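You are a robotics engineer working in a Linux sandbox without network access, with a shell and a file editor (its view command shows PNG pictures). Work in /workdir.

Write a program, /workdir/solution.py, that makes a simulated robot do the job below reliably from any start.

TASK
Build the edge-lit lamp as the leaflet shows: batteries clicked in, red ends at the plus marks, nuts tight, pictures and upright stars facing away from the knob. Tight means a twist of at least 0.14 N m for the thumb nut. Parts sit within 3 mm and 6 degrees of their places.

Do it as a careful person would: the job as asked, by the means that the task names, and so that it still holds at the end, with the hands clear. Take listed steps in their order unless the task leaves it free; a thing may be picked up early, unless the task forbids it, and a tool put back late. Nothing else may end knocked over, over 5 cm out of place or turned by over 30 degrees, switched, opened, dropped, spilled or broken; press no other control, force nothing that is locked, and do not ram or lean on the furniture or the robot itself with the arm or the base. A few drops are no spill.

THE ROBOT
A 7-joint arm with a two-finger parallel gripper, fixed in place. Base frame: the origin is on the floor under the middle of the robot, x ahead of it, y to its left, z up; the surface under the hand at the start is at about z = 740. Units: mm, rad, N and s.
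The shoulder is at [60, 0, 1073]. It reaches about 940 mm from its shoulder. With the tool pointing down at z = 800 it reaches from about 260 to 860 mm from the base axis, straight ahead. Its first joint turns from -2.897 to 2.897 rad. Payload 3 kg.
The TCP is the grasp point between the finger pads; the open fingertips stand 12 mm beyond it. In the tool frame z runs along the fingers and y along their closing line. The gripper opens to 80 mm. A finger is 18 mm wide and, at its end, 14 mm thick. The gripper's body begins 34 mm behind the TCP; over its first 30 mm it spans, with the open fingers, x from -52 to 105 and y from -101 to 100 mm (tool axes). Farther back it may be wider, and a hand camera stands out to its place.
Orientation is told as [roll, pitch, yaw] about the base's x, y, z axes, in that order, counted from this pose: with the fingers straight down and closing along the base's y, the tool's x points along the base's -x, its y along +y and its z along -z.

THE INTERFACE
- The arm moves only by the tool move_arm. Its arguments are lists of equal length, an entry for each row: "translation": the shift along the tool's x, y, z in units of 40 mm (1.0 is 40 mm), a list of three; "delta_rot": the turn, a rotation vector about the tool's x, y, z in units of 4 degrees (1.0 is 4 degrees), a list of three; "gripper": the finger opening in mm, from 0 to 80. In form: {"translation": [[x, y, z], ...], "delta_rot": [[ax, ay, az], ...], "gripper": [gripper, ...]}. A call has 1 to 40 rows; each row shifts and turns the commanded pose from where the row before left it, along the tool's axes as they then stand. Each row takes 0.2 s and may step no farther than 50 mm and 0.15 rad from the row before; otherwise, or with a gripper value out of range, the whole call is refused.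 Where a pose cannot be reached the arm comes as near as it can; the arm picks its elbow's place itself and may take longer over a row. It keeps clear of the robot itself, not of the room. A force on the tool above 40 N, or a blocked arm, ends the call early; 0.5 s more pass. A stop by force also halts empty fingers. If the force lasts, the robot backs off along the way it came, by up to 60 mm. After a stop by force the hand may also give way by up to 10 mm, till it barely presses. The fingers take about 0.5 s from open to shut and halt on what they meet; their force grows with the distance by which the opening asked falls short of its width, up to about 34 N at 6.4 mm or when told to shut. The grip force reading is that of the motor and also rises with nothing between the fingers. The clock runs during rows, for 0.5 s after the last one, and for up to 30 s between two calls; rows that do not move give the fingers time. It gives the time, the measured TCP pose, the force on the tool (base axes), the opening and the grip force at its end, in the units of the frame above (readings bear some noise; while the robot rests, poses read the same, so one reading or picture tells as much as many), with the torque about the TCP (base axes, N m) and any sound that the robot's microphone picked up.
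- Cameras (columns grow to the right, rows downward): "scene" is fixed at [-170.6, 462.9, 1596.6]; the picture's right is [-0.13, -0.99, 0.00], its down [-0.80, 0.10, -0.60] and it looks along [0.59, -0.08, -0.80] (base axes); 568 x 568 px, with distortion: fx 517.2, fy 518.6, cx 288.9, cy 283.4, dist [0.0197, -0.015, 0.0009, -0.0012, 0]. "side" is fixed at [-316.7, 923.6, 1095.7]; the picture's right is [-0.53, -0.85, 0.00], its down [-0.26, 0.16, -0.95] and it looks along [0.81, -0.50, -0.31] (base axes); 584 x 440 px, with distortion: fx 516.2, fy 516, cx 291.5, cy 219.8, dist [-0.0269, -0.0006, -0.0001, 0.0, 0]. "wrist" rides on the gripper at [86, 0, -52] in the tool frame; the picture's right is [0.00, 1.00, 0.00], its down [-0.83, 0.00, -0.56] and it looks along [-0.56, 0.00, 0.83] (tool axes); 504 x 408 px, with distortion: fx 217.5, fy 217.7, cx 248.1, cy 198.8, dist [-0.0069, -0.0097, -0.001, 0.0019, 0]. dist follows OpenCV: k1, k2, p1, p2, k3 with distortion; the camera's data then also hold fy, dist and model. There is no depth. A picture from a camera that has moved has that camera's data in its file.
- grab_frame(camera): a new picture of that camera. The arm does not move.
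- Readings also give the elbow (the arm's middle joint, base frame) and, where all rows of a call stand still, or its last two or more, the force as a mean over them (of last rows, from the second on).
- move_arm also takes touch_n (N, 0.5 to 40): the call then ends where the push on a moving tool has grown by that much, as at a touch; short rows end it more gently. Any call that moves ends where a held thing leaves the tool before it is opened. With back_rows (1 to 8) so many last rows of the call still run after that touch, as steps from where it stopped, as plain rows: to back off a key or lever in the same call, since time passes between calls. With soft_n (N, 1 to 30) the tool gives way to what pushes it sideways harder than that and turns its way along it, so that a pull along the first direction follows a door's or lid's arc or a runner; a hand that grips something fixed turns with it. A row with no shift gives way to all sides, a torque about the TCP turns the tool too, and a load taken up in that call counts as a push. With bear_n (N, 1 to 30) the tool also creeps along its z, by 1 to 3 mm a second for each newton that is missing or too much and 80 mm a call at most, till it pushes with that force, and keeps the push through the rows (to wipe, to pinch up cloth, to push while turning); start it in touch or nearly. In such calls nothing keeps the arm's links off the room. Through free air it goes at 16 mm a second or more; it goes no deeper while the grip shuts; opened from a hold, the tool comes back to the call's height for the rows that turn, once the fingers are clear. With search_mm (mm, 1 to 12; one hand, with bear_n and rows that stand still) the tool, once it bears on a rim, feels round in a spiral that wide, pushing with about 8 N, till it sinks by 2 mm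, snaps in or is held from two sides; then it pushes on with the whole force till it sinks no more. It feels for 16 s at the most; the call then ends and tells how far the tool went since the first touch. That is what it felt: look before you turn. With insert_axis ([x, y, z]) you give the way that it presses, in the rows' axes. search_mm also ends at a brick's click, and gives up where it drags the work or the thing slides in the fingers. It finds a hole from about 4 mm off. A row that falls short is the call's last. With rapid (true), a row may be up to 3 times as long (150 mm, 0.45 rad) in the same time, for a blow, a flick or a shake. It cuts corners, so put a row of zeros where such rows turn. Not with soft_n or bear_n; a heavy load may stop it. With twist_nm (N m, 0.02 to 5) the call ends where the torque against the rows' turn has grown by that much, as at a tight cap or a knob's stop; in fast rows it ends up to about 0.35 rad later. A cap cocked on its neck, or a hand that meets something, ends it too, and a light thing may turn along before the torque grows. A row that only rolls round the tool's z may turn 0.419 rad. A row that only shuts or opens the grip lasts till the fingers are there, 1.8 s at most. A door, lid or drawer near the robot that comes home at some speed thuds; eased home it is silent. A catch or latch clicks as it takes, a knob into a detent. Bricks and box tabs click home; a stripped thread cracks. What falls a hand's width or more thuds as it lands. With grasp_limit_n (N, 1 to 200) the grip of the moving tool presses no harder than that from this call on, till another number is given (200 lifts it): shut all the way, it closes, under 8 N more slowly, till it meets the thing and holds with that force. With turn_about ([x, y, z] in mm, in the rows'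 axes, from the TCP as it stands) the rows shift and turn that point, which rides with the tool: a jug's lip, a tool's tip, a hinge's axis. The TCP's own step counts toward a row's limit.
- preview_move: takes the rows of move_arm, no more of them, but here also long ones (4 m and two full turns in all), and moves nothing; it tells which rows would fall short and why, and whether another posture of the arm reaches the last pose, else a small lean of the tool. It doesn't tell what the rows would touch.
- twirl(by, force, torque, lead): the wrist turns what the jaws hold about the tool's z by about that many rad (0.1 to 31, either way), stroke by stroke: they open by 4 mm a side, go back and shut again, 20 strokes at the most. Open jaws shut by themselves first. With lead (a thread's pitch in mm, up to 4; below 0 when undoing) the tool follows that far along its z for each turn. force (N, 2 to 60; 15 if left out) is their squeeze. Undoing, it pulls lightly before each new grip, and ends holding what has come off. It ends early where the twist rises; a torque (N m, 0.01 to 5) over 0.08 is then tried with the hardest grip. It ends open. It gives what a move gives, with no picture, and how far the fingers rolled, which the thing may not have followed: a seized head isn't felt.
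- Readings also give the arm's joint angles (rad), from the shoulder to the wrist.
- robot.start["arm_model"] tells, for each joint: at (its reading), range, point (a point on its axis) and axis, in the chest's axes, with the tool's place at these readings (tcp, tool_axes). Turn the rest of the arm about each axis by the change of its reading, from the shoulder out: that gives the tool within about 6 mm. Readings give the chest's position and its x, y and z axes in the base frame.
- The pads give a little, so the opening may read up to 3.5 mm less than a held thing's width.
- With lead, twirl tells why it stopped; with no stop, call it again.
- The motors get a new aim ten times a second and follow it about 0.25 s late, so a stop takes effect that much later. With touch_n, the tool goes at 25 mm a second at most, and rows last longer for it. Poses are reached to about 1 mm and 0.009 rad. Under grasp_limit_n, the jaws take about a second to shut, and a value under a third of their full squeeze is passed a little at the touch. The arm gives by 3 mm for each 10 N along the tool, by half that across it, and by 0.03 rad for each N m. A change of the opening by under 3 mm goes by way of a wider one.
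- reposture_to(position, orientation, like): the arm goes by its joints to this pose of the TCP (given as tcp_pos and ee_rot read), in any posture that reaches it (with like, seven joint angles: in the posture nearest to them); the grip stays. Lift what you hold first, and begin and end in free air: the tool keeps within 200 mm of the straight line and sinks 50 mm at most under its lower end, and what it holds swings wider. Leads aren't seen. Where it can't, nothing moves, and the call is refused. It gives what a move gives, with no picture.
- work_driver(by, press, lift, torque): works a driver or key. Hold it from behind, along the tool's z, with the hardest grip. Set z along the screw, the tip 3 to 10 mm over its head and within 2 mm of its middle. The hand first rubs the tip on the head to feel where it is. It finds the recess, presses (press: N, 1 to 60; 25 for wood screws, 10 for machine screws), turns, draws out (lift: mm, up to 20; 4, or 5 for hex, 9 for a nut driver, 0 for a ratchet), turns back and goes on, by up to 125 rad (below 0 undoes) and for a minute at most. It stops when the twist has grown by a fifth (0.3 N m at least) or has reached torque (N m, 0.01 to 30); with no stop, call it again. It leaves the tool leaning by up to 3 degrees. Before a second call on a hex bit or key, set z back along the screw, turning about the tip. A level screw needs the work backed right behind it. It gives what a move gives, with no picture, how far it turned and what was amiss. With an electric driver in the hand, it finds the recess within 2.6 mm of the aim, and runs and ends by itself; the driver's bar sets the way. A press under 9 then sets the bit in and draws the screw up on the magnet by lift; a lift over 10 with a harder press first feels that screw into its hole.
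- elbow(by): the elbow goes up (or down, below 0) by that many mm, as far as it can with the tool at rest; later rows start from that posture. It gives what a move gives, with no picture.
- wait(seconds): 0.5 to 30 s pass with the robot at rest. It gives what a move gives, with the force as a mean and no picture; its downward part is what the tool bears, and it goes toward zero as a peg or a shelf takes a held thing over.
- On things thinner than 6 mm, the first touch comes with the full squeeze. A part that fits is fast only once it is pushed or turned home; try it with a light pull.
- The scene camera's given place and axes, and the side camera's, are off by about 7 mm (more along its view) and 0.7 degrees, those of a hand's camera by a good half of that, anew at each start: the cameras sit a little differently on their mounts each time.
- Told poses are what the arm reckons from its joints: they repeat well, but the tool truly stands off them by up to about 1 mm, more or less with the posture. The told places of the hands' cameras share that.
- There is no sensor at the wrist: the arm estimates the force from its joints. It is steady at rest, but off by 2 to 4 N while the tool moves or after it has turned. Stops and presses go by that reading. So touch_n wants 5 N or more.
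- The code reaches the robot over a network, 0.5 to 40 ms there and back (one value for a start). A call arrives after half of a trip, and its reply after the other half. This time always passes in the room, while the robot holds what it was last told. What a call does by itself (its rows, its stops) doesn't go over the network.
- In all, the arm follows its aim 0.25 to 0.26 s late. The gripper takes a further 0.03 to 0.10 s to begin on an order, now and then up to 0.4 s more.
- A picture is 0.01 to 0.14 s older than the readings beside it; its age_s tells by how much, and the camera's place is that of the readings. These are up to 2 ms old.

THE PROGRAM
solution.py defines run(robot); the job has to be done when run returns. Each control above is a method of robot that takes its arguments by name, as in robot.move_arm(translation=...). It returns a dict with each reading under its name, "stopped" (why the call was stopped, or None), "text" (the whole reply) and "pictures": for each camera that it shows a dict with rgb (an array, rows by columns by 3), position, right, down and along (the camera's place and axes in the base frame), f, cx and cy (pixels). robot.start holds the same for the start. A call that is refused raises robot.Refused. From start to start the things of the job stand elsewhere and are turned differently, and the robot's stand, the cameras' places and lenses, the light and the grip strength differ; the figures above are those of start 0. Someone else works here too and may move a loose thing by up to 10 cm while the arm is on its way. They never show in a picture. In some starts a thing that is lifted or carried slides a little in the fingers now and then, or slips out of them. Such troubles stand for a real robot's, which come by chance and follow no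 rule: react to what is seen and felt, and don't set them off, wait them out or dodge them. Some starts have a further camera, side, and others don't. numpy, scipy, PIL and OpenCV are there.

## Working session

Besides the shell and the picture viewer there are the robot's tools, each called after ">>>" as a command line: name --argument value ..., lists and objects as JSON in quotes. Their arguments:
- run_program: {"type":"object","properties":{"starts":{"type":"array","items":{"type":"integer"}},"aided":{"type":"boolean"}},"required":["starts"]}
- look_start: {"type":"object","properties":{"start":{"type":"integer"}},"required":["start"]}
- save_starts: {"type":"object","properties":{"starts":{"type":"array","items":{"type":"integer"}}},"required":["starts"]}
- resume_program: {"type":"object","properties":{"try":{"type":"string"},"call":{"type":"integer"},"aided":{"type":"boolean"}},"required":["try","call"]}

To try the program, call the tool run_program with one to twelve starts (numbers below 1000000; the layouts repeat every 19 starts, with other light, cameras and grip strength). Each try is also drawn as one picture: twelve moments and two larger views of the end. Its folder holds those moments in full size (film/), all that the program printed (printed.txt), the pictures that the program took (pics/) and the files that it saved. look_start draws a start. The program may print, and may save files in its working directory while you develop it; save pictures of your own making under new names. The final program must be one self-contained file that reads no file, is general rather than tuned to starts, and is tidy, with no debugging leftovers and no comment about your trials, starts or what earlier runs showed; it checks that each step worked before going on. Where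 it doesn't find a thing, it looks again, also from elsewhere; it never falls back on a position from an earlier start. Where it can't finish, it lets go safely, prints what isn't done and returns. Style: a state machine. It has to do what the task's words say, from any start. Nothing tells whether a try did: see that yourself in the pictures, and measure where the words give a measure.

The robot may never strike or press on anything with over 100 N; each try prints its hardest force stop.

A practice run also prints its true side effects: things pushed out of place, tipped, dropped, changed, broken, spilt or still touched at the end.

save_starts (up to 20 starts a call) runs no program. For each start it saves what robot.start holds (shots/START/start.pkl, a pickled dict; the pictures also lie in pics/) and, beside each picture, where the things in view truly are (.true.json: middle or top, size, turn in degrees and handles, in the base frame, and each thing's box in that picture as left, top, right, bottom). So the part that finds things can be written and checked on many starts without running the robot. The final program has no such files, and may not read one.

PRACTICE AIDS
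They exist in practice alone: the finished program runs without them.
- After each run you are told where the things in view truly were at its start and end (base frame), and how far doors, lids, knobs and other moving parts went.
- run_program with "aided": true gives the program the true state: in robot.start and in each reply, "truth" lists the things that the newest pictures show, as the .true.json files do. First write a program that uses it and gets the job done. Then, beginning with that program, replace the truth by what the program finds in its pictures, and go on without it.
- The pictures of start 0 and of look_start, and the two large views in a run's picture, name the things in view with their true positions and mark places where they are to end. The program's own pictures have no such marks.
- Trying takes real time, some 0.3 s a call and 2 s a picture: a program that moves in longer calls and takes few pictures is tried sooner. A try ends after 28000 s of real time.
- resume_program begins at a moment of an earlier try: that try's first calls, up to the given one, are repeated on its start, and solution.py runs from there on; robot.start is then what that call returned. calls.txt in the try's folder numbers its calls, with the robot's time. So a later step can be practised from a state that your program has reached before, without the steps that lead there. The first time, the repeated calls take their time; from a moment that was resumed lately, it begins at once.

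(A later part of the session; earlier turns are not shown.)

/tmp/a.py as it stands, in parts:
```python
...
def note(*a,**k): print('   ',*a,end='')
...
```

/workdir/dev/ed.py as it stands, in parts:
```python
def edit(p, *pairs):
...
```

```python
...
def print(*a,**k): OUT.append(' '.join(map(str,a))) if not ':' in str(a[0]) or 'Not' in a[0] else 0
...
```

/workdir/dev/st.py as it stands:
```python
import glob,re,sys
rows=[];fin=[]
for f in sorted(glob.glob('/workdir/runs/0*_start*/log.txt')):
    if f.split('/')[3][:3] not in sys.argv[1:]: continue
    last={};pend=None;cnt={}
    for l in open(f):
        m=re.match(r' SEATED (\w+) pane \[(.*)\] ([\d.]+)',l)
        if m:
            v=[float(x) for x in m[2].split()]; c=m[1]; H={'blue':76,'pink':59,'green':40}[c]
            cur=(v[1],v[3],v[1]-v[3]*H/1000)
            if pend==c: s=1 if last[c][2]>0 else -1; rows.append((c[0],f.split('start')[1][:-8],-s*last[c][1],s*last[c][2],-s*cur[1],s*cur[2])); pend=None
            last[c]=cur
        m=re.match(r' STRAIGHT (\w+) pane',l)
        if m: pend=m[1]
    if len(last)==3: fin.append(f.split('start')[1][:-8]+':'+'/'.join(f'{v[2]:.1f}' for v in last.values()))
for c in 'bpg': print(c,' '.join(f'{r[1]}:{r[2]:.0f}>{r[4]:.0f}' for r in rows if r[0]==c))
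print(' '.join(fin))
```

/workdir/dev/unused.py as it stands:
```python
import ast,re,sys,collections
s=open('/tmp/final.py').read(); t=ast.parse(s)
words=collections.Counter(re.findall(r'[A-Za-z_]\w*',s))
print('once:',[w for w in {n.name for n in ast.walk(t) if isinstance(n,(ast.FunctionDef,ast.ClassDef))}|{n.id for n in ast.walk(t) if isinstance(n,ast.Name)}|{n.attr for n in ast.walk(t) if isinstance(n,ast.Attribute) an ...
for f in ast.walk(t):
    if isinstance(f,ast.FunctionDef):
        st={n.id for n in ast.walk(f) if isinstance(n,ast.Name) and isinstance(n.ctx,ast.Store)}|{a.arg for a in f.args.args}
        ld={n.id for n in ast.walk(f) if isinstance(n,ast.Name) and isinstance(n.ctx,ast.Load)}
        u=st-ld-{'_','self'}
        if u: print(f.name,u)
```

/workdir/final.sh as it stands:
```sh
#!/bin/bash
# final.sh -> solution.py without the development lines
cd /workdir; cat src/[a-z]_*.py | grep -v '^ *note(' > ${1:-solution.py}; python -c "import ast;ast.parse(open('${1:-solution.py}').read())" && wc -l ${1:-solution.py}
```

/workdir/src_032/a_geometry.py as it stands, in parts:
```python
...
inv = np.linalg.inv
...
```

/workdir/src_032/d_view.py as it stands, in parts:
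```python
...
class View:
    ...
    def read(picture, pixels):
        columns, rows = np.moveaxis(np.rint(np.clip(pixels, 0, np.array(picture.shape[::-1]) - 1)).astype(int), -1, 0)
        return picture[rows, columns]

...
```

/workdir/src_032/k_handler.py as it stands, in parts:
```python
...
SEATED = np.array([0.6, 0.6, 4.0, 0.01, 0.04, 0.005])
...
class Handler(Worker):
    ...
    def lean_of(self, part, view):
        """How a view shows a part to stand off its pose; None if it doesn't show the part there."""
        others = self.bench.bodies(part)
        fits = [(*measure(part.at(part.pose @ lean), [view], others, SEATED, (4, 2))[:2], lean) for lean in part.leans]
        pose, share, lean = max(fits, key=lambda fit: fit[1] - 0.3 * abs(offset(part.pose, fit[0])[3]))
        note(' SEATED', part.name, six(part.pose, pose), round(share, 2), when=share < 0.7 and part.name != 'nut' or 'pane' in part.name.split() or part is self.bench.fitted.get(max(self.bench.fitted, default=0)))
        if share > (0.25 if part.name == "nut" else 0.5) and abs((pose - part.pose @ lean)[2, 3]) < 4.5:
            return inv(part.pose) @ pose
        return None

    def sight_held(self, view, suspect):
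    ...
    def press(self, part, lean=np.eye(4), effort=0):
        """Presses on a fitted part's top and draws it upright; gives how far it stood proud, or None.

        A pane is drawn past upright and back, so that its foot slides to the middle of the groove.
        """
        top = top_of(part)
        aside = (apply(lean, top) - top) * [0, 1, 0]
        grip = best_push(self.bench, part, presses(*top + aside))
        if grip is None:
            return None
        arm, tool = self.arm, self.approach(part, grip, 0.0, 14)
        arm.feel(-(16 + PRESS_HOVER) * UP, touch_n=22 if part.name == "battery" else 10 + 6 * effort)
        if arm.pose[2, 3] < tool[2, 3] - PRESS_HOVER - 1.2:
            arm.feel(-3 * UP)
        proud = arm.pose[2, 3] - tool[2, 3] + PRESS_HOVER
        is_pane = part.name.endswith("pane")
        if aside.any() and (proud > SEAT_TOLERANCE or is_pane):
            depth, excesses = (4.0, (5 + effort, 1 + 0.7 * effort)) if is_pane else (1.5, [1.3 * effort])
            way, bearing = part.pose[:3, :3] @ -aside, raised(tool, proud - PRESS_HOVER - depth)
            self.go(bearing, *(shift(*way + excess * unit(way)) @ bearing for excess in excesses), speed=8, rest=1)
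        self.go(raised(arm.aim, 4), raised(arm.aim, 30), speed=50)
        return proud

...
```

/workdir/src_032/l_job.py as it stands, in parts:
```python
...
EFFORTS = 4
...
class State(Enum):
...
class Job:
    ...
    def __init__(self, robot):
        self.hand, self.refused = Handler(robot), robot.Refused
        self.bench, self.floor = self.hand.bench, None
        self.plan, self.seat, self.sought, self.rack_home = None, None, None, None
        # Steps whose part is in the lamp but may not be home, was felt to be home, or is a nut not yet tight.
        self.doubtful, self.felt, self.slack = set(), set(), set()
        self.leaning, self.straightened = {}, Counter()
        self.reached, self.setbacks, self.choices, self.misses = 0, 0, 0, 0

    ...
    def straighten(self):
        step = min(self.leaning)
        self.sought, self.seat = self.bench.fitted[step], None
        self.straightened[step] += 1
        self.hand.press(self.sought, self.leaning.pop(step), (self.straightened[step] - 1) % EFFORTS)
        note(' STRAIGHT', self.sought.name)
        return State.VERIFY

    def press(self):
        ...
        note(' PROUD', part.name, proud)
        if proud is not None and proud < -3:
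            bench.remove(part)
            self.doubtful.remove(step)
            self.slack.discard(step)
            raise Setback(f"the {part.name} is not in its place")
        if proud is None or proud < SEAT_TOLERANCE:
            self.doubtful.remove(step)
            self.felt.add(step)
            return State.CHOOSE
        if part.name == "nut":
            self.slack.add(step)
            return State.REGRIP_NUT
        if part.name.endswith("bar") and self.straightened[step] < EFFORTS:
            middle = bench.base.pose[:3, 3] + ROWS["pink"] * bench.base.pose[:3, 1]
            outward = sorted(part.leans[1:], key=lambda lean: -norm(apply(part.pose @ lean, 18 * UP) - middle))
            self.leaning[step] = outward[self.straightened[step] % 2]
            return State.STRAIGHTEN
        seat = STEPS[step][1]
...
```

View /workdir/runs/032_start131/film.png

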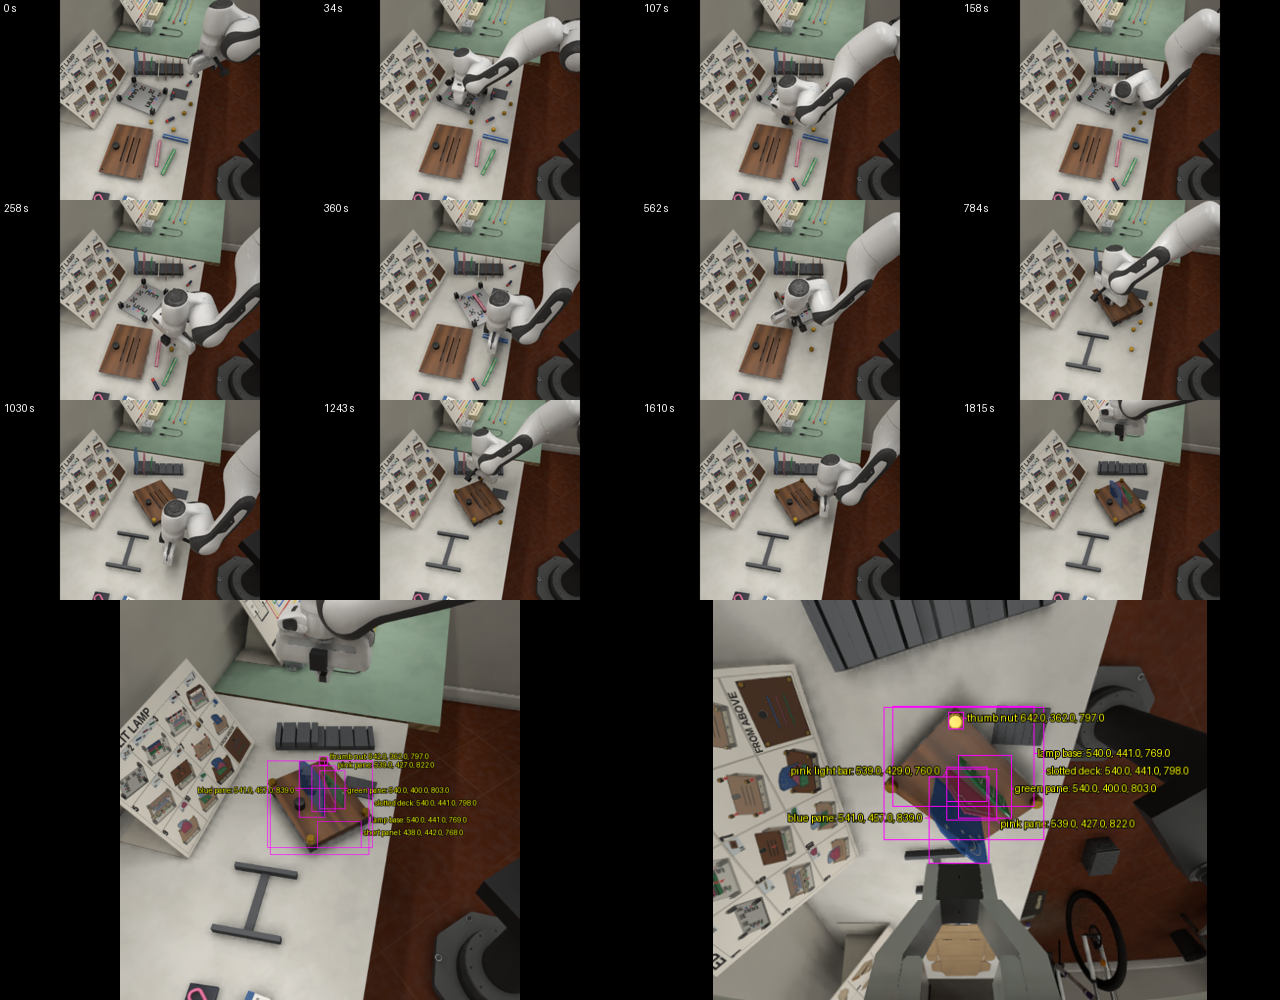

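```bash
cd /workdir && cat runs/032_start128/printed.txt | cut -c1-200 | tail -8; ls runs/032_start128/film | head -20; grep -n -E "SEATED pink pane|STRAIGHT|^STEP .*pane " runs/032_start128/log.txt | cut -c1-170 | tail -50; python dev/st.py 032 | sed -n 2p
```

```text
PICK: the nut is not where it was
The lamp is built.
00_0s.png
01_55s.png
02_98s.png
03_158s.png
04_227s.png
05_363s.png
06_509s.png
07_759s.png
08_895s.png
09_1203s.png
10_1469s.png
11_1772s.png
850:STEP 15 blue pane  cost 0.6 grip [  0.   0. 142.] [ 0.52  0.   -0.85] -0.9 skew [0. 0. 0.]
891:STEP 16 pink pane  cost 1.0 grip [ 21.   0. 109.] [ 0.  0. -1.] -1.0 skew [0. 0. 0.]
929: SEATED pink pane [ 0.3  0.5 -2.1 54.7  0.4 -1.4] 0.99
932:STATE STRAIGHTEN 
941: STRAIGHT pink pane
949: SEATED pink pane [  0.   -0.7   0.6 -42.7   8.5   0.7] 0.99
952:STATE STRAIGHTEN 
961: STRAIGHT pink pane
969: SEATED pink pane [ 0.   1.1 -1.5 56.6  8.9 -2. ] 0.86
972:STATE STRAIGHTEN 
981: STRAIGHT pink pane
989: SEATED pink pane [  0.1  -0.5  -0.1 -54.9   5.4   1.7] 0.99
992:STATE STRAIGHTEN 
1001: STRAIGHT pink pane
1009: SEATED pink pane [ 0.8  1.3 -4.6 76.1 20.9 -0.6] 0.94
1024:STEP 17 green pane  cost 4.3 grip [-55.   0.  77.] [ 0.61 -0.   -0.79] 0.8 skew [0. 0. 0.]
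1062: SEATED pink pane [ 0.4  1.9 -5.7 87.6 28.   0.5] 0.92
p 122:49>-34 122:38>-45 122:45>-55 122:55>-67 122:67>-1 123:76>-30 123:30>-1 124:56>-54 124:54>-44 124:44>-55 124:55>-64 124:64>-49 124:49>-56 124:56>-17 125:55>-51 125:51>-39 125:39>-41 125:41>-51 125:51>11 126:55>-14 127:52>41 127:41>-18 127:59>-52 127:52>2 128:55>-43 128:43>-57 128:57>-55 128:55>-76 129:37>-4 129:79>-26 130:84>-37 130:37>7 132:55>-35 132:35>-11 133:48>8 133:101>-38 133:38>-78 133:78>-50 133:50>11
```

```bash
cd /workdir && cat src/c_parts.py | sed -n 1,103p; sed -n 1,234p src/g_kinds.py | grep -n -E "def |class " ; grep -n -A14 "def askew" src/g_kinds.py; grep -n -A16 "def presses" src/*.py; grep -n -A10 "def top_of" src/*.py; grep -n -A22 "def best_push" src/*.py
```

```text
# ---------------------------------------------------------------------------- the kit

PLATE_HEIGHT = 11.0
POST_HEIGHT = 33.8
DECK_THICKNESS = 5.0
DECK_TOP = POST_HEIGHT + DECK_THICKNESS
STUD_TOP = 47.0
GROOVE_FLOOR = 11.5
ROWS = {"blue": 16.0, "pink": -12.0, "green": -40.0}
CLIPS = (-57.0, 0.0, 57.0)
CLIP_ROW, CLIP_HEIGHT = 48.0, 10.8
STUDS = [(-103.0, 78.0), (103.0, 78.0), (103.0, -78.0), (-103.0, -78.0)]
KNOB = (0.0, 52.0)
PANE_TOPS = {
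    "blue": [(-58, 138), (-40, 152), (0, 152), (35, 140), (58, 118)],
    "pink": [(-58, 62), (24, 118), (58, 85.3)],
    "green": [(-58, 80), (-25, 80), (20, 70.5), (58, 55)],
}
PANELS = {"left panel": (141, "print"), "right panel": (141, "print"),
          "long panel": (191, "print"), "star panel": (191, "birch")}
BATTEN_HEIGHT = 20.0
MAT_THICKNESS = 5.0
RACK_FLOOR = 6.0
RACK_SLOTS = {"left panel": -132.0, "right panel": -88.0, "long panel": -44.0, "star panel": 0.0,
              "green pane": 44.0, "pink pane": 88.0, "blue pane": 132.0}
FINGERTIP = 12.0


def base_solids():
    solids = [box((-110, 110), (-85, 85), (-PLATE_HEIGHT, 0), "pale", 6)]
    for (x, y) in STUDS:
        for xs, ys in (((95.9, 110), (70.9, 85)), ((90, 95.9), (79.5, 85)), ((90, 95.9), (70.9, 74.5)),
                       ((90, 99.5), (65, 70.9)), ((104.5, 110), (65, 70.9))):
            solids.append(box(np.copysign(xs, x), np.copysign(ys, y), (0, POST_HEIGHT), "black"))
        solids.append(disc(x, y, 2.5, (POST_HEIGHT, STUD_TOP), "unknown", sides=8))
    for side, (tone, y) in product((-1, 1), ROWS.items()):
        solids.append(disc(side * 74, y, 6.1, (0, 0.1), tone))
        solids.append(box((side * 60.6, side * 63.6), span(y, 10.6), (0, 5.8), "black"))
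        solids += [box((side * 42, side * 60.6), span(y + wall, 1.5), (0, 5.8), "black") for wall in (-9.1, 9.1)]
    for x, end in product(CLIPS, (-18, 18)):
        solids += [box(span(x + end, 3), span(CLIP_ROW + jaw, 1.5), (0, 11.2), "black") for jaw in (-8.9, 8.9)]
        solids.append(box(span(x + end, 3), span(CLIP_ROW, 7.4), (0, 3), "unknown"))
    solids += [box(span(x, 2), span(CLIP_ROW, 6), (0, 15), "unknown") for x in (-85.5, -28.5, 28.5, 85.5)]
    return solids


def bar_solids(tone):
    walls = [Solid([(side * 2.4, GROOVE_FLOOR), (side * 7, GROOVE_FLOOR), (side * 7, 18), (side * 5.2, 17.9)],
                   -60, 60, tone, ALONG_X) for side in (-1, 1)]
    strip = box((-58, 58), (-2.3, 2.3), (GROOVE_FLOOR, GROOVE_FLOOR + 0.3), "pale")
    return [box((-60, 60), (-7, 7), (0, GROOVE_FLOOR), tone, 1.5), *walls, strip]


def battery_solids():
    return [disc(0, 0, 7, (-24, 12.2), "navy", ALONG_X), disc(0, 0, 7, (12.2, 24), "red", ALONG_X)]


def panel_solids(length, tone):
    return [box(span(0, length / 2), (-2, 2), (0, 33), tone, 1.3)]


def deck_solids():
    solids = [box((-114, 114), (-89, 89), (0, DECK_THICKNESS), "wood"),
              disc(*KNOB, 14, (DECK_THICKNESS, 26.3), "black")]
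    face = (DECK_THICKNESS, DECK_THICKNESS + 0.05)
    solids += [box((-58.9, 58.9), span(y, 2.6), face, "slot") for y in ROWS.values()]
    return solids + [disc(x, y, 3.2, face, "unknown", sides=8) for x, y in STUDS]


def nut_solids():
    return [disc(0, 0, 10.6, (0, 11.5), "brass"), disc(0, 0, 8.7, (11.5, 14), "brass")]


def pane_solids(tone):
    return [Solid([(-58, 0), (58, 0), *PANE_TOPS[tone]], -2, 2, tone, ALONG_Y, 1.3)]


def rack_solids():
    return [box((-45, 45), (-150, 22), (-RACK_FLOOR, 12), "grey"), box((-45, 45), (22, 150), (-RACK_FLOOR, 28), "grey")]


def mat_solids():
    return [box((-32, 32), (-43, 43), (0, MAT_THICKNESS), "grey")]


@lru_cache(maxsize=None)
def fingers(gap):
    """The two fingers at an opening, in the tool's axes."""
    outlines = (((0, FINGERTIP), (13.8, FINGERTIP), (15.3, -5), (0, -5)),
                ((8, -5), (15.3, -5), (25, -20), (26, -36), (9, -36)))
    return Body("fingers", [Solid([(side * (gap / 2 + y), z) for y, z in outline], -9.5, 9.5, "unknown", ALONG_X)
                            for outline in outlines for side in (-1, 1)])


PALM = Body("palm", [
    Solid([(-19, -35), (19, -35), (31, -70), (31, -105), (-31, -105), (-31, -70)], -102, 102, "unknown", ALONG_Y, 4),
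    Solid([(96, -44), (114, -62), (92, -88), (30, -95), (30, -82), (74, -60)], -16, 16, "unknown", ALONG_Y, 4),
    box((-53, -25), (-22, 22), (-86, -47), "unknown", 4),
    disc(0, 0, 48, (-260, -105), "unknown", sides=12),
    box((-48, 80), (-48, 88), (-145, -105), "unknown", 8),
])
12:class Grip:
15:    def __init__(self, cost, width, hold, skew=0.0, direct=True, roll=0.0):
22:    def higher(self, height):
28:def reaching_down(x, y, tips, yaw, lean):
33:def rolled_grips(width, places, tips):
40:def bar_grips(tips):
47:def battery_grips():
59:def plain_grips(length, width, height):
69:def panel_grips(length):
80:def pane_grips(tone):
89:def deck_grips():
94:def nut_grips():
99:def post_grips():
104:def pushes(y, tips, gap, leans):
110:def top_of(part):
116:def presses(x, y, z):
126:class Kind(Body):
129:    def __init__(self, name, solids, grips, depth, flips, ends=(), look=None, rest=0.0, count=1):
138:    def askew(self, lean):
143:    def posture(self, roll, better, turning, spins, slack=0.0):
154:    def lies_like(self, other):
157:    def turned(self, spot):
162:    def settled(self, pose):
170:def with_bar_postures(bar):
172:    def at_ends(width, sides, place=np.eye(4)):
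182:def with_nut_postures(nut):
184:    def across(height):
193:def make_kinds():
194:    def ends(length):
138:    def askew(self, lean):
139-        """Whether a lean in its seat is too much to leave."""
140-        aside, roll = apply(lean, (0, 0, self.corners[:, 2].max() / 2))[1], offset(np.eye(4), lean)[3]
141-        return len(self.leans) > 1 and (abs(aside) > 2.0 or abs(roll) > (0.035 if self.name.endswith("pane") else 0.1))
142-
143-    def posture(self, roll, better, turning, spins, slack=0.0):
144-        """Adds a way of lying. With the turning grips, the part can be set down within a slack of the better one."""
145-        low, high = apply(roll, self.corners).min(0), apply(roll, self.corners).max(0)
146-        place = shift(*(low + high) / [-2, -2, np.inf] - low * UP) @ roll
147-        twin = Kind(self.name, [solid.placed(place) for solid in self.solids],
148-                    turning(place) + plain_grips(*high - low), 0, [np.eye(4)] if slack else self.flips, look=self.look)
149-        twin.place, twin.better, twin.spins, twin.slack = place, better, turns(spins), slack
150-        self.postures = twin.postures = self.postures or [self]
151-        self.postures.append(twin)
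152-        return twin
src/g_kinds.py:116:def presses(x, y, z):
src/g_kinds.py-117-    """Places for the shut fingers just above a point."""
src/g_kinds.py-118-    return [Grip(abs(math.cos(yaw)), 0, reaching_down(x, y, z + PRESS_HOVER, yaw, 0)) for yaw in turns(8)]
src/g_kinds.py-119-
src/g_kinds.py-120-
src/g_kinds.py-121-BEHIND_GREEN_PANE = [grip for y, tips in product((62, 67), (48, 58)) for grip in pushes(y, tips, 30, (0.2, 0.35, 0.5))]
src/g_kinds.py-122-BEFORE_RACK_STEP = pushes(6, 15, 50, (0.0, 0.15, 0.3))
src/g_kinds.py-123-BEYOND_DECK_SLOT = pushes(ROWS["green"] + 3, DECK_THICKNESS - 3, 0, (0.65,))[1:]
src/g_kinds.py-124-
src/g_kinds.py-125-
src/g_kinds.py-126-class Kind(Body):
src/g_kinds.py-127-    """A kind of part. It lies with its origin at rest above the table, and goes in by depth, one of its ends first."""
src/g_kinds.py-128-
src/g_kinds.py-129-    def __init__(self, name, solids, grips, depth, flips, ends=(), look=None, rest=0.0, count=1):
src/g_kinds.py-130-        super().__init__(name, solids)
src/g_kinds.py-131-        self.grips, self.flips = sorted(grips, key=lambda grip: grip.cost), flips
src/g_kinds.py-132-        self.ends, self.look, self.rest, self.count = ends, look, rest, count
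src/g_kinds.py:110:def top_of(part):
src/g_kinds.py-111-    """The point nearest to the middle of a part's top."""
src/g_kinds.py-112-    top = part.points[part.points[:, 2] > part.points[:, 2].max() - 0.3]
src/g_kinds.py-113-    return top[norm(top - top.mean(0), axis=1).argmin()]
src/g_kinds.py-114-
src/g_kinds.py-115-
src/g_kinds.py-116-def presses(x, y, z):
src/g_kinds.py-117-    """Places for the shut fingers just above a point."""
src/g_kinds.py-118-    return [Grip(abs(math.cos(yaw)), 0, reaching_down(x, y, z + PRESS_HOVER, yaw, 0)) for yaw in turns(8)]
src/g_kinds.py-119-
src/g_kinds.py-120-
src/j_planner.py:76:def best_push(bench, body, grips):
src/j_planner.py-77-    """The easiest of the places from which the fingers can push a body, or None."""
src/j_planner.py-78-    cloud = bench.cloud(body, bench.battens) if body.name == "deck" else bench.cloud()
src/j_planner.py-79-    costs = [grip.cost + strain(bench, body.pose @ grip.hold, grip.width, cloud, 1.5) for grip in grips]
src/j_planner.py-80-    return grips[np.argmin(costs)] if min(costs) < math.inf else None
src/j_planner.py-81-
src/j_planner.py-82-
src/j_planner.py-83-def best_stand(bench, tools, now):
src/j_planner.py-84-    """The easiest of the tool poses at which a held panel would stand on the table, or None."""
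src/j_planner.py-85-    cloud = bench.cloud()
src/j_planner.py-86-    costs = [strain(bench, tool, 4, cloud, 5) + norm(offset(now, tool)[3:]) / 2 + rank / 40
src/j_planner.py-87-             for rank, tool in enumerate(tools)]
src/j_planner.py-88-    return tools[np.argmin(costs)] if min(costs, default=math.inf) < math.inf else None
src/j_planner.py-89-
src/j_planner.py-90-
src/j_planner.py-91-def can_take(bench, part, cloud):
src/j_planner.py-92-    """Whether one of a part's easier direct grips is free."""
src/j_planner.py-93-    grips = [grip for grip in part.grips if grip.direct][:EASY_GRIPS]
src/j_planner.py-94-    return any(pick_strain(bench, part, grip, cloud)[0] < 2 for grip in grips)
src/j_planner.py-95-
src/j_planner.py-96-
src/j_planner.py-97-# ---------------------------------------------------------------------------- choosing places
src/j_planner.py-98-
```

```bash
cd /workdir && for d in src_025 src_027 src_029 src_030 src_032; do echo $d $(grep -h "depth, excesses" $d/*.py); done; cat > dev/st2.py <<'EOF'
import glob,re,sys,collections
R=collections.defaultdict(list)
for f in sorted(glob.glob('/workdir/runs/0*_start*/log.txt')):
    if f.split('/')[3][:3] not in sys.argv[1:]: continue
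    last={};pend=None;cnt=collections.Counter()
    for l in open(f):
        m=re.match(r' SEATED (\w+) pane \[(.*)\] ([\d.]+)',l)
        if m:
            v=[float(x) for x in m[2].split()]; c=m[1]; H={'blue':76,'pink':59,'green':40}[c]
            cur=(v[1],v[3],v[1]-v[3]*H/1000)
            if pend==c:
                s=1 if last[c][2]>0 else -1; R[c,cnt[c]%4].append(f'{-s*last[c][1]:.0f}>{-s*cur[1]:.0f}'); cnt[c]+=1; pend=None
            last[c]=cur
        m=re.match(r' STRAIGHT (\w+) pane',l)
        if m: pend=m[1]
for k in sorted(R): print(k,' '.join(R[k]))
EOF
ls runs | cut -c1-3 | uniq -c | tail -8; python dev/st2.py 029 030 032; sed -n 1009,1023p runs/032_start128/log.txt | cut -c1-150; grep -h "SEATED.*pane " runs/03[02]_*/log.txt | awk -F'[][]' '{split($2,a," "); if (a[3]>3.5||a[3]<-3.5) print}' | cut -c1-100
```

```text
src_025
src_027
src_029
src_030 depth, excesses = (4.0, (5 + effort, 1 + 0.7 NOTES.md build.sh dev final.sh pics runs shots solution.py src src_016 src_020 src_021 src_025 src_027 src_029 src_030 src_032 src_ctx4 start0 tr.py effort)) if is_pane else (1.5, [1.3 NOTES.md build.sh dev final.sh pics runs shots solution.py src src_016 src_020 src_021 src_025 src_027 src_029 src_030 src_032 src_ctx4 start0 tr.py effort])
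src_032 depth, excesses = (4.0, (5 + effort, 1 + 0.7 NOTES.md build.sh dev final.sh pics runs shots solution.py src src_016 src_020 src_021 src_025 src_027 src_029 src_030 src_032 src_ctx4 start0 tr.py effort)) if is_pane else (1.5, [1.3 NOTES.md build.sh dev final.sh pics runs shots solution.py src src_016 src_020 src_021 src_025 src_027 src_029 src_030 src_032 src_ctx4 start0 tr.py effort])
     12 025
      1 026
     12 027
      1 028
     12 029
     12 030
      1 031
     12 032
('blue', 0) 25>49 50>-1 78>51 61>3 57>47 70>1 18>46 35>20 57>-32 34>-30 44>23 31>22 42>19 36>-31 53>4 21>-24 41>19 54>-5 24>-26 64>26 32>-18 41>21 55>-22 46>25 48>25 53>-25 48>26 60>-31 54>-29 90>-26
('blue', 1) 49>49 51>53 47>-1 46>49 54>-28 32>-38 72>-37 60>-26 65>-42 74>-35 26>16 26>-25 53>-31 25>-31 17>19
('blue', 2) 49>58 53>55 49>56 42>-53 38>1 37>-48 26>-58 42>-66 40>-57 30>-44 35>5 37>-52 19>-38
('blue', 3) 58>4 55>0 56>48 53>-57 48>-44 58>-42 66>-53 57>-54 44>-64 38>-48 52>-48 38>-54
('green', 0) 51>-9 52>8 43>-46 77>-4 65>20 45>12 28>-20 35>-38
('green', 1) 46>-57 38>-28
('green', 2) 57>-46
('green', 3) 65>-77
('pink', 0) 66>4 64>-2 71>55 74>2 56>11 64>55 58>55 52>1 63>-30 50>-37 58>-41 102>-30 50>-42 76>-34 53>22 83>-23 49>-34 67>-1 76>-30 56>-54 64>-49 55>-51 51>11 55>-14 52>41 55>-43 37>-4 84>-37 55>-35 48>8 50>11
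('pink', 1) 36>38 55>55 37>5 41>8 42>-42 48>-60 38>-45 30>-1 54>-44 49>-56 51>-39 41>-18 43>-57 79>-26 37>7 35>-11 101>-38
('pink', 2) 55>6 42>-11 51>-23 45>-55 44>-55 56>-17 39>-41 59>-52 57>-55 38>-78
('pink', 3) 55>-67 55>-64 41>-51 52>2 55>-76 78>-50
 SEATED pink pane [ 0.8  1.3 -4.6 76.1 20.9 -0.6] 0.94
  state 627
STATE CHOOSE 
STATE PRESS 
  628 t1698.6 repo 0 {} [474.9, 543.5, 941.0] [0.0, 0.0, 2.377] F[0.2, 0.4, -1.7] T[-0.11, 0.06, 0.0] g0.0/22.7 
  629 t1699.5 move 2 {} [475.0, 543.5, 941.1] [0.0, 0.0, 2.375] F[-0.3, 1.0, -2.0] T[-0.18, 0.0, -0.01] g0.0/23.2 
  630 picture
 seen deck [ 0.4 -0.  -0.1 -0.1 -0.1  0.7] 0.96
  631 t1701.1 move 5 {} [475.2, 543.7, 910.4] [0.0, 0.0, 2.375] F[-0.3, -0.7, -2.2] T[0.05, -0.02, 0.11] g0.0/22.3 
  632 t1704.0 move 12 {'touch_n': 10} [475.5, 543.8, 892.8] [-0.002, 0.0, 2.375] F[-1.0, -0.4, 6.8] T[-0.2, 0.09, -0.16] g0.0/23.1 
  633 t1705.3 move 4 {} [474.9, 543.5, 919.9] [0.0, 0.0, 2.375] F[-0.4, 1.0, 0.0] T[-0.05, 0.18, -0.34] g0.0/23.2 
 PROUD pink pane 0.2952998219991514
  state 633
STATE CHOOSE 
STATE PICK 
 SEATED pink pane [-0.   0.  -6.4 -8.5 17.7 -1.5] 0.96
 SEATED green pane [  0.4  -2.3  -4.2 -84.5   1.3   4.5] 0.98
 SEATED blue pane [ 0.  -0.3 -4.7 -1.9 29.9 -1.9] 0.85
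 SEATED pink pane [-0.9  1.3 -5.2 59.9  4.8 -1.9] 0.94
 SEATED pink pane [-0.   1.1 -4.1 51.1  8.5  1.4] 0.98
 SEATED pink pane [ 0.1 -0.1 -6.3 -3.  14.2 -0.4] 0.98
 SEATED pink pane [  0.   -0.3  -4.  -29.3  -2.1   3.1] 0.98
 SEATED pink pane [ -0.4  -0.8  -4.8 -35.9   0.6   2.6] 0.95
 SEATED pink pane [-0.2  0.6 -5.  42.6 -3.2 -1. ] 0.96
 SEATED green pane [  0.4   0.5  -3.7  16.  -25.   -0.1] 0.93
 SEATED pink pane [  0.2   0.3  -4.6 -17.8   3.5  -1.2] 1.0
 SEATED pink pane [  0.2   0.3  -4.5 -17.    4.4   0. ] 1.0
 SEATED pink pane [ 0.8  1.3 -4.6 76.1 20.9 -0.6] 0.94
 SEATED pink pane [ 0.4  1.9 -5.7 87.6 28.   0.5] 0.92
 SEATED green pane [ -0.3  -1.1  -7.1 -30.2 -19.8   2. ] 0.96
 SEATED pink pane [-0.1  1.1 -4.4 49.9 -7.5 -0.4] 0.98
```

```bash
cd /workdir && cat > /tmp/e.py <<'EOF'
exec(open('dev/ed.py').read())
edit('src/k_handler.py',("""        if share > (0.25 if part.name == "nut" else 0.5) and abs((pose - part.pose @ lean)[2, 3]) < 4.5:
            return inv(part.pose) @ pose
        return None
""","""        # From above, a pane's height shows poorly, and it can't stand too low.
        rise = max((pose - part.pose @ lean)[2, 3], 0.0 if part.name.endswith("pane") else -math.inf)
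        return inv(part.pose) @ pose if share > (0.25 if part.name == "nut" else 0.5) and abs(rise) < 4.5 else None
"""),
("""            depth, excesses = (4.0, (5 + effort, 1 + 0.7 * effort)) if is_pane else (1.5, [1.3 * effort])
""","""            depth = 4.0 if is_pane else 1.5
            excesses = (1 + 0.026 * top[2] + effort, 1 + 0.7 * effort) if is_pane else [1.3 * effort]
"""))
edit('src/l_job.py',("""        self.leaning, self.straightened = {}, Counter()
""","""        # By step: the lean that is to be righted, how often that was done, and the last draw's side and effort.
        self.leaning, self.straightened, self.draws = {}, Counter(), {}
"""),
("""        step = min(self.leaning)
        self.sought, self.seat = self.bench.fitted[step], None
        self.straightened[step] += 1
        self.hand.press(self.sought, self.leaning.pop(step), (self.straightened[step] - 1) % EFFORTS)
        note(' STRAIGHT', self.sought.name)
""","""        \"\"\"Draws a leaning part upright, harder each time, unless it is a pane that went over to the other side.\"\"\"
        step = min(self.leaning)
        self.sought, self.seat, lean = self.bench.fitted[step], None, self.leaning.pop(step)
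        side, (last_side, last_effort) = lean[1, 2] > 0, self.draws.get(step, (None, -1))
        effort = 0 if self.sought.name.endswith("pane") and side != last_side else (last_effort + 1) % EFFORTS
        self.draws[step] = side, effort
        self.straightened[step] += 1
        self.hand.press(self.sought, lean, effort)
        note(' STRAIGHT', self.sought.name, effort)
"""),
("""            self.felt.add(step)
            return State.CHOOSE
""","""            self.felt.add(step)
            return State.VERIFY if part.name.endswith("pane") else State.CHOOSE
"""))
EOF
python /tmp/e.py; for s in 124 125 127 128 130 133; do echo == $s; grep -n -i -E "force" runs/032_start$s/log.txt | cut -c1-170 | head -3; n=$(grep -n -i "force" runs/032_start$s/log.txt | head -1 | cut -d: -f1); head -$n runs/032_start$s/log.txt | grep -E "^STEP|^STATE" | tail -2 | cut -c1-120; done
```

```text
== 124
24:  24 t34.6 move 20 {'touch_n': 8.0} [552.1, 533.8, 763.2] [0.0, 0.002, -2.325] F[0.4, -0.4, 1.3] T[-0.01, 0.0, -0.06] g0.0/16.7 stopped in row 12: the force on the too
72:  55 t94.3 move 7 {'touch_n': 6} [205.1, 689.6, 752.1] [0.002, 0.002, -3.138] F[0.9, -1.9, 1.2] T[0.22, 0.12, 0.13] g12.9/21.3 stopped in row 7: the force on the tool 
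163:  117 t193.0 move 3 {'touch_n': 8.0} [491.8, 507.3, 771.0] [-0.003, 0.01, -0.754] F[-0.6, -0.1, 0.6] T[-0.26, 0.02, 0.11] g13.3/21.8 stopped in row 3: the force on th
STATE SURVEY 
== 125
24:  24 t35.6 move 20 {'touch_n': 8.0} [476.9, 434.6, 763.0] [0.0, 0.002, -2.313] F[-1.8, 0.8, -0.6] T[-0.06, -0.03, 0.05] g0.0/22.4 stopped in row 12: the force on the t
71:  55 t105.2 move 3 {'touch_n': 8.0} [467.5, 489.5, 769.3] [0.002, 0.007, -0.637] F[-2.1, 0.4, 1.0] T[0.05, -0.18, 0.04] g13.3/28.3 stopped in row 3: the force on the t
140:  98 t179.8 move 2 {'touch_n': 8.0} [447.4, 464.1, 772.8] [-0.197, 0.0, 2.51] F[0.6, -3.7, 2.8] T[0.15, 0.14, 0.18] g13.3/27.6 stopped in row 2: the force on the tool
STATE SURVEY 
== 127
24:  24 t34.4 move 20 {'touch_n': 8.0} [559.5, 540.9, 763.3] [-0.002, 0.0, -2.306] F[-1.2, 0.1, 1.8] T[-0.03, -0.07, 0.03] g0.0/27.5 stopped in row 11: the force on the t
48:  39 t69.1 move 7 {'touch_n': 6} [589.6, 219.5, 755.0] [-0.002, 0.0, -0.005] F[-1.3, 0.2, 0.8] T[-0.08, -0.02, -0.05] g20.1/34.9 stopped in row 7: the force on the too
72:  55 t92.5 move 7 {'touch_n': 6} [194.5, 720.2, 755.1] [-0.002, 0.0, -0.004] F[1.2, -0.2, 1.1] T[0.02, 0.1, -0.04] g20.1/35.3 stopped in row 7: the force on the tool c
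STATE SURVEY 
== 128
24:  24 t35.1 move 20 {'touch_n': 8.0} [510.5, 528.6, 763.2] [0.002, 0.002, -2.304] F[0.3, 0.3, 0.1] T[0.04, 0.19, 0.05] g0.0/21.1 stopped in row 12: the force on the too
48:  39 t71.0 move 7 {'touch_n': 6} [264.9, 591.0, 754.4] [0.002, -0.002, -0.004] F[-1.3, 0.6, 0.5] T[0.01, -0.16, -0.02] g20.2/29.5 stopped in row 7: the force on the to
91:  63 t113.7 move 7 {'touch_n': 6} [144.3, 731.5, 754.7] [0.002, 0.0, 0.003] F[-0.8, -0.1, -0.1] T[-0.18, -0.1, 0.13] g19.8/28.9 stopped in row 7: the force on the tool
STATE SURVEY 
== 130
24:  24 t35.1 move 20 {'touch_n': 8.0} [449.2, 534.7, 763.2] [0.002, 0.002, -2.19] F[-1.1, -0.4, 0.5] T[0.09, 0.02, 0.0] g0.0/24.5 stopped in row 11: the force on the too
48:  39 t65.9 move 7 {'touch_n': 6} [154.4, 706.0, 755.1] [0.002, -0.002, -1.573] F[-0.5, 1.4, 0.1] T[-0.14, -0.07, -0.1] g47.6/31.0 stopped in row 7: the force on the to
115:  85 t143.0 move 3 {'touch_n': 8.0} [427.2, 564.6, 770.5] [-0.002, 0.007, -0.572] F[-1.7, 0.1, 2.1] T[-0.02, -0.17, 0.03] g13.3/31.8 stopped in row 3: the force on th
STATE SURVEY 
== 133
24:  24 t34.7 move 20 {'touch_n': 8.0} [483.6, 441.8, 762.9] [0.002, 0.002, -2.365] F[-0.8, -1.1, 2.3] T[0.08, 0.08, 0.13] g0.0/28.0 stopped in row 10: the force on the t
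51:  41 t80.2 move 3 {'touch_n': 8.0} [520.5, 460.5, 769.1] [-0.004, 0.003, -0.749] F[-2.2, -1.0, 0.8] T[0.07, -0.17, 0.18] g13.2/36.3 stopped in row 3: the force on the 
132:  91 t166.8 move 2 {'touch_n': 8.0} [499.3, 438.0, 772.1] [-0.201, 0.0, 2.388] F[-0.1, 1.4, 0.1] T[-0.2, 0.03, -0.08] g13.2/36.1 stopped in row 2: the force on the to
STATE SURVEY 
```

```bash
cd /workdir && for s in 124 125 127 128 130 133; do echo == $s; awk '/^STEP/{st=$2" "$3" "$4} /^STATE/{sa=$2} /stopped/ && !/touch_n/ && !/twirl/ {print st, sa, substr($0,1,150)}' runs/032_start$s/log.txt | head -3; done; grep -n -B2 -A12 "def grip" src/e_arm.py
```

```text
== 124
2 green bar FIT   162 t271.4 move 2 {'grasp_limit_n': 200.0} [458.4, 493.3, 776.3] [0.198, 0.011, -0.757] F[0.3, -2.4, -1.7] T[0.38, 0.01, -0.05] g25.5/0.2 stopped in
3 battery cost FIT    RAW {'stopped': None, 't': 296.8, 'contact_force': [-2.8, -1.8, 6.9], 'wrist_torque': [-0.31, 0.02, -0.14], 'finger_gap': 12.9, 'grasp_force': 22.3
4 battery cost FIT    RAW {'stopped': None, 't': 327.9, 'contact_force': [-2.5, -3.0, 7.7], 'wrist_torque': [0.0, -0.15, 0.19], 'finger_gap': 12.9, 'grasp_force': 22.1, 
== 125
2 green bar FIT   100 t181.5 move 2 {'grasp_limit_n': 200.0} [447.1, 464.2, 776.0] [-0.199, 0.0, 2.51] F[1.0, -3.5, 1.6] T[0.25, 0.1, 0.14] g25.2/0.2 stopped in row 1
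3 battery cost FIT    RAW {'stopped': None, 't': 209.8, 'contact_force': [-3.3, -3.8, 9.2], 'wrist_torque': [0.17, -0.34, 0.02], 'finger_gap': 13.0, 'grasp_force': 28.0,
4 battery cost FIT    RAW {'stopped': None, 't': 247.0, 'contact_force': [-1.1, -4.0, 11.7], 'wrist_torque': [-0.26, 0.02, -0.14], 'finger_gap': 12.6, 'grasp_force': 28.
== 127
1 blue bar FIT   120 t205.6 move 2 {'grasp_limit_n': 200.0} [511.0, 484.9, 775.9] [-0.199, 0.0, 2.311] F[-0.6, -1.9, 1.5] T[0.02, -0.08, 0.03] g25.1/0.1 stopped in r
3 battery cost PICK   154 t262.8 move 2 {'grasp_limit_n': 200.0} [371.3, 385.5, 752.3] [0.0, 0.0, -0.738] F[-0.2, 0.1, 1.0] T[0.0, 0.13, -0.03] g12.8/35.4 stopped in row 
3 battery cost FIT    RAW {'stopped': None, 't': 273.5, 'contact_force': [-1.1, -3.8, 8.4], 'wrist_torque': [-0.08, 0.03, -0.01], 'finger_gap': 12.8, 'grasp_force': 35.3
== 128
3 battery cost PICK   190 t322.0 move 2 {'grasp_limit_n': 200.0} [547.1, 265.0, 754.0] [-0.002, -0.002, 1.677] F[-1.1, -0.1, 3.1] T[0.08, -0.19, -0.12] g25.9/4.2 stopped 
3 battery cost FIT    RAW {'stopped': None, 't': 334.7, 'contact_force': [-2.7, -2.6, 6.9], 'wrist_torque': [0.07, 0.11, 0.08], 'finger_gap': 12.8, 'grasp_force': 29.0, 
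4 battery cost FIT    RAW {'stopped': None, 't': 362.5, 'contact_force': [-2.2, -5.3, 8.7], 'wrist_torque': [0.01, 0.21, 0.03], 'finger_gap': 12.8, 'grasp_force': 29.4, 
== 130
3 battery cost PICK   142 t236.4 move 2 {'grasp_limit_n': 200.0} [154.1, 705.1, 752.5] [-0.002, 0.002, 0.0] F[0.7, 0.4, 1.6] T[0.01, 0.08, -0.05] g16.9/0.1 stopped in row
3 battery cost FIT    RAW {'stopped': None, 't': 247.8, 'contact_force': [-4.8, -2.8, 10.9], 'wrist_torque': [-0.1, -0.02, 0.15], 'finger_gap': 12.7, 'grasp_force': 32.1
4 battery cost FIT    RAW {'stopped': None, 't': 291.7, 'contact_force': [-3.6, -4.8, 8.3], 'wrist_torque': [-0.03, -0.03, -0.01], 'finger_gap': 12.7, 'grasp_force': 32.
== 133
3 battery cost FIT    RAW {'stopped': None, 't': 197.1, 'contact_force': [-4.4, -3.1, 9.7], 'wrist_torque': [-0.12, -0.16, 0.03], 'finger_gap': 12.8, 'grasp_force': 36.3
4 battery cost FIT    RAW {'stopped': None, 't': 225.3, 'contact_force': [-0.9, -3.6, 9.9], 'wrist_torque': [0.03, 0.44, 0.12], 'finger_gap': 12.5, 'grasp_force': 35.8, 
5 battery cost PICK   161 t267.7 move 2 {'grasp_limit_n': 200.0} [349.5, 537.2, 752.1] [0.0, -0.002, 0.206] F[-0.6, -0.8, 2.6] T[-0.09, 0.05, -0.02] g16.1/0.4 stopped in 
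132-        return self._read(reply, goal)
133-
134:    def grip(self, opening, force=200.0):
135-        self.opening = opening
136-        self._rows([self.aim] * 2, grasp_limit_n=force)
137-
138-    def twirl(self, **options):
139-        """Turns what is between the jaws; gives how far the fingers rolled."""
140-        reply = self.robot.twirl(**options)
141-        self._read(reply)
142-        self.opening = self.gap
143-        return reply["fingers rolled"]
144-
145-    def picture(self, camera):
146-        return self.robot.grab_frame(camera=camera)["pictures"][camera]
```

```bash
cd /workdir && grep -E "^  (159|160|161|162|163) t" runs/032_start124/log.txt | cut -c1-330; grep -E "^  (151|152|153|154|155|156) t" runs/032_start127/log.txt | cut -c1-330;  grep -E "^  (187|188|189|190|191|192) t" runs/032_start128/log.txt | cut -c1-330; sed -n 28,67p src/g_kinds.py
```

```text
  159 t268.9 move 18 {} [458.6, 493.6, 774.3] [0.192, 0.007, -0.758] F[-4.5, 0.8, 6.7] T[-0.37, -0.4, -0.41] g13.3/22.0 
  160 t269.8 move 2 {'touch_n': 8.0} [458.6, 493.4, 773.5] [0.197, 0.005, -0.758] F[-1.0, -1.8, 3.8] T[-0.25, -0.24, 0.15] g13.3/21.8 
  161 t270.7 move 2 {} [458.5, 493.4, 776.4] [0.198, 0.011, -0.757] F[-0.5, -1.4, -1.6] T[0.2, -0.02, -0.07] g13.3/22.2 
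  162 t271.4 move 2 {'grasp_limit_n': 200.0} [458.4, 493.3, 776.3] [0.198, 0.011, -0.757] F[0.3, -2.4, -1.7] T[0.38, 0.01, -0.05] g25.5/0.2 stopped in row 1: the force on the tool passed its limit at 40 N (the readings are from after the stop); the commanded pose is now the measured one
  163 t272.6 move 3 {} [455.8, 491.0, 806.6] [0.198, 0.011, -0.757] F[-0.7, -1.5, -3.3] T[0.1, -0.07, -0.1] g25.5/0.2 
  151 t259.1 move 5 {} [371.3, 385.2, 774.1] [0.0, 0.0, -0.745] F[-0.2, -0.2, 1.1] T[0.01, -0.04, 0.06] g28.2/0.0 
  152 t260.9 move 6 {'touch_n': 8.0} [371.4, 385.6, 754.8] [0.0, 0.0, -0.745] F[-0.4, 0.5, -0.6] T[0.02, -0.02, -0.11] g28.2/0.0 
  153 t262.0 move 3 {'touch_n': 8.0} [371.4, 385.4, 752.3] [0.0, 0.0, -0.745] F[0.1, 0.1, 1.8] T[-0.05, -0.01, 0.01] g28.2/0.1 
  154 t262.8 move 2 {'grasp_limit_n': 200.0} [371.3, 385.5, 752.3] [0.0, 0.0, -0.738] F[-0.2, 0.1, 1.0] T[0.0, 0.13, -0.03] g12.8/35.4 stopped in row 1: the force on the tool passed its limit at 40 N (the readings are from after the stop); the commanded pose is now the measured one
  155 t263.6 move 1 {} [371.3, 385.5, 753.1] [0.002, 0.0, -0.74] F[0.3, 0.8, -1.4] T[-0.03, 0.15, 0.02] g12.8/35.0 
  156 t264.5 move 2 {'grasp_limit_n': 200.0} [371.3, 385.6, 753.1] [0.002, 0.0, -0.74] F[0.3, 0.6, -1.2] T[0.0, 0.15, -0.01] g12.8/35.3 
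  187 t318.5 move 5 {} [547.6, 265.2, 774.0] [0.002, 0.0, 1.679] F[-0.1, -0.4, -3.6] T[-0.53, -0.28, 0.56] g28.2/0.1 
  188 t320.2 move 6 {'touch_n': 8.0} [546.8, 265.1, 754.4] [0.002, 0.0, 1.679] F[0.1, -1.0, -0.4] T[0.29, -0.06, -0.06] g28.2/0.0 
  189 t321.3 move 3 {'touch_n': 8.0} [547.4, 265.1, 752.2] [0.0, 0.0, 1.677] F[-3.1, -1.4, 3.8] T[0.15, -0.2, -0.02] g27.8/0.0 
  190 t322.0 move 2 {'grasp_limit_n': 200.0} [547.1, 265.0, 754.0] [-0.002, -0.002, 1.677] F[-1.1, -0.1, 3.1] T[0.08, -0.19, -0.12] g25.9/4.2 stopped in row 1: the force on the tool passed its limit at 40 N (the readings are from after the stop); the commanded pose is now the measured one
  191 t322.9 move 1 {} [547.1, 265.4, 752.9] [0.002, 0.0, 1.677] F[-1.0, 0.9, 0.9] T[0.04, -0.17, -0.15] g12.8/29.3 
  192 t323.8 move 2 {'grasp_limit_n': 200.0} [547.2, 265.5, 753.1] [0.002, 0.0, 1.677] F[-1.6, 0.8, 1.1] T[0.05, -0.23, -0.16] g12.8/28.9 
def reaching_down(x, y, tips, yaw, lean):
    """A tool pose whose lowest fingertip corner is at a height."""
    return hand_at((x, y, tips + FINGERTIP * math.cos(lean) + 9.5 * abs(math.sin(lean))), yaw, lean)


def rolled_grips(width, places, tips):
    """Grips with the hand tipped to one side, for a part that lies close to something tall."""
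    return [Grip(2 + abs(x) / 60 + 2 * abs(lean) + 5 * abs(roll), width, reaching_down(x, 0, tips, yaw, lean),
                 direct=False, roll=side * roll)
            for x, yaw, lean, side, roll in product(places, SIDES, (0, -0.2, -0.35, -0.55), (-1, 1), (0.1, 0.2, 0.38))]


def bar_grips(tips):
    """A bar is held by its upper half, so that the fingers pass its neighbours. Gripped askew, it turns into line."""
    grips = [Grip(abs(x) / 60 + 2 * abs(lean) + 8 * abs(skew), 14, reaching_down(x, 0, tips, yaw, lean), skew, not skew)
             for x, yaw, lean, skew in product((0, -14, 14, -28, 28, -48, 48), SIDES, PICK_LEANS, SKEWS)]
    return grips + rolled_grips(14, (0, -45, 45), 2)


def battery_grips():
    """A battery is held only with the pads well down its sides, or by its ends."""
    grips = []
    for x, yaw, lean, skew in product((0, -6, 6, -16, 16, -21, 21), SIDES, PICK_LEANS, SKEWS):
        hold = reaching_down(x, 0, -7.3, yaw, lean)
        grips.append(Grip(abs(x) / 10 + 2 * abs(lean) + 3 * abs(skew), 14, hold, skew, abs(x) < 10 and not skew))
    for yaw, lean, skew in product(SIDES, (0, 0.2, -0.2, -0.3, -0.4, -0.55, -0.68), (0, 0.2, -0.2)):
        hold = reaching_down(0, 0, -6, yaw + math.pi / 2, lean)
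        grips.append(Grip(1 + abs(lean) + 3 * abs(skew), 48, hold, skew, False))
    return grips + [grip for grip in rolled_grips(14, (0, -12, 12), -7.3) if grip.span < 17]


def plain_grips(length, width, height):
    """Grips with which a toppled part can be carried as it lies."""
    places, tips = {0, *span(0, length // 60 * 14), *span(0, length // 60 * 24)}, max(2, height - 20)
    across = [(width, 0.0)] + [(length, math.pi / 2)] * int(length < 60)
    return rolled_grips(width, places, tips) + [
        Grip(abs(x) / 60 + 2 * abs(lean) + 8 * abs(skew), size, reaching_down(x, 0, tips, yaw + side, lean),
             skew, direct=False)
        for (size, yaw), x, side, lean, skew in product(across, places, SIDES, PICK_LEANS, SKEWS)]
```

```bash
cd /workdir && ./final.sh /tmp/final.py && awk 'length>120' /tmp/final.py; python dev/unused.py; sed -i "s/m=re.match(r' STRAIGHT (\\\\w+) pane',l)/m=re.match(r' STRAIGHT (\\\\w+) pane',l)/" dev/st.py; ./build.sh src/[a-z]_*.py dev/hooks.py && (timeout 300 python dev/ghost.py 4 9 2>&1 | cut -c1-300 | tail -4); rm -rf src_033; cp -r src src_033
```

```text
2403 /tmp/final.py
once: ['recover', 'finish', 'choose', 'Exception', 'iter', 'survey', 'right_part', 'regrip_nut', 'verify', 'pull_deck', 'pull_rack', 'return_rack', 'property', 'straighten', 'super', 'reversed', 'give_up', 'park', 'place_base']
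2484 solution.py
4/4: [FIT battery: finger=-1.6] battery(3.7) pink pane(0.6 [ 21. 109.] -0.3) The lamp is built. 21s
9/9: base[-36.  -5.   0.] [FIT battery: finger=-1.6] park-nut(1.9) pink pane(3.0 [-48.  60.] 0.8) [FIT pink pane: palm=-0.0] The lamp is built. 21s
```

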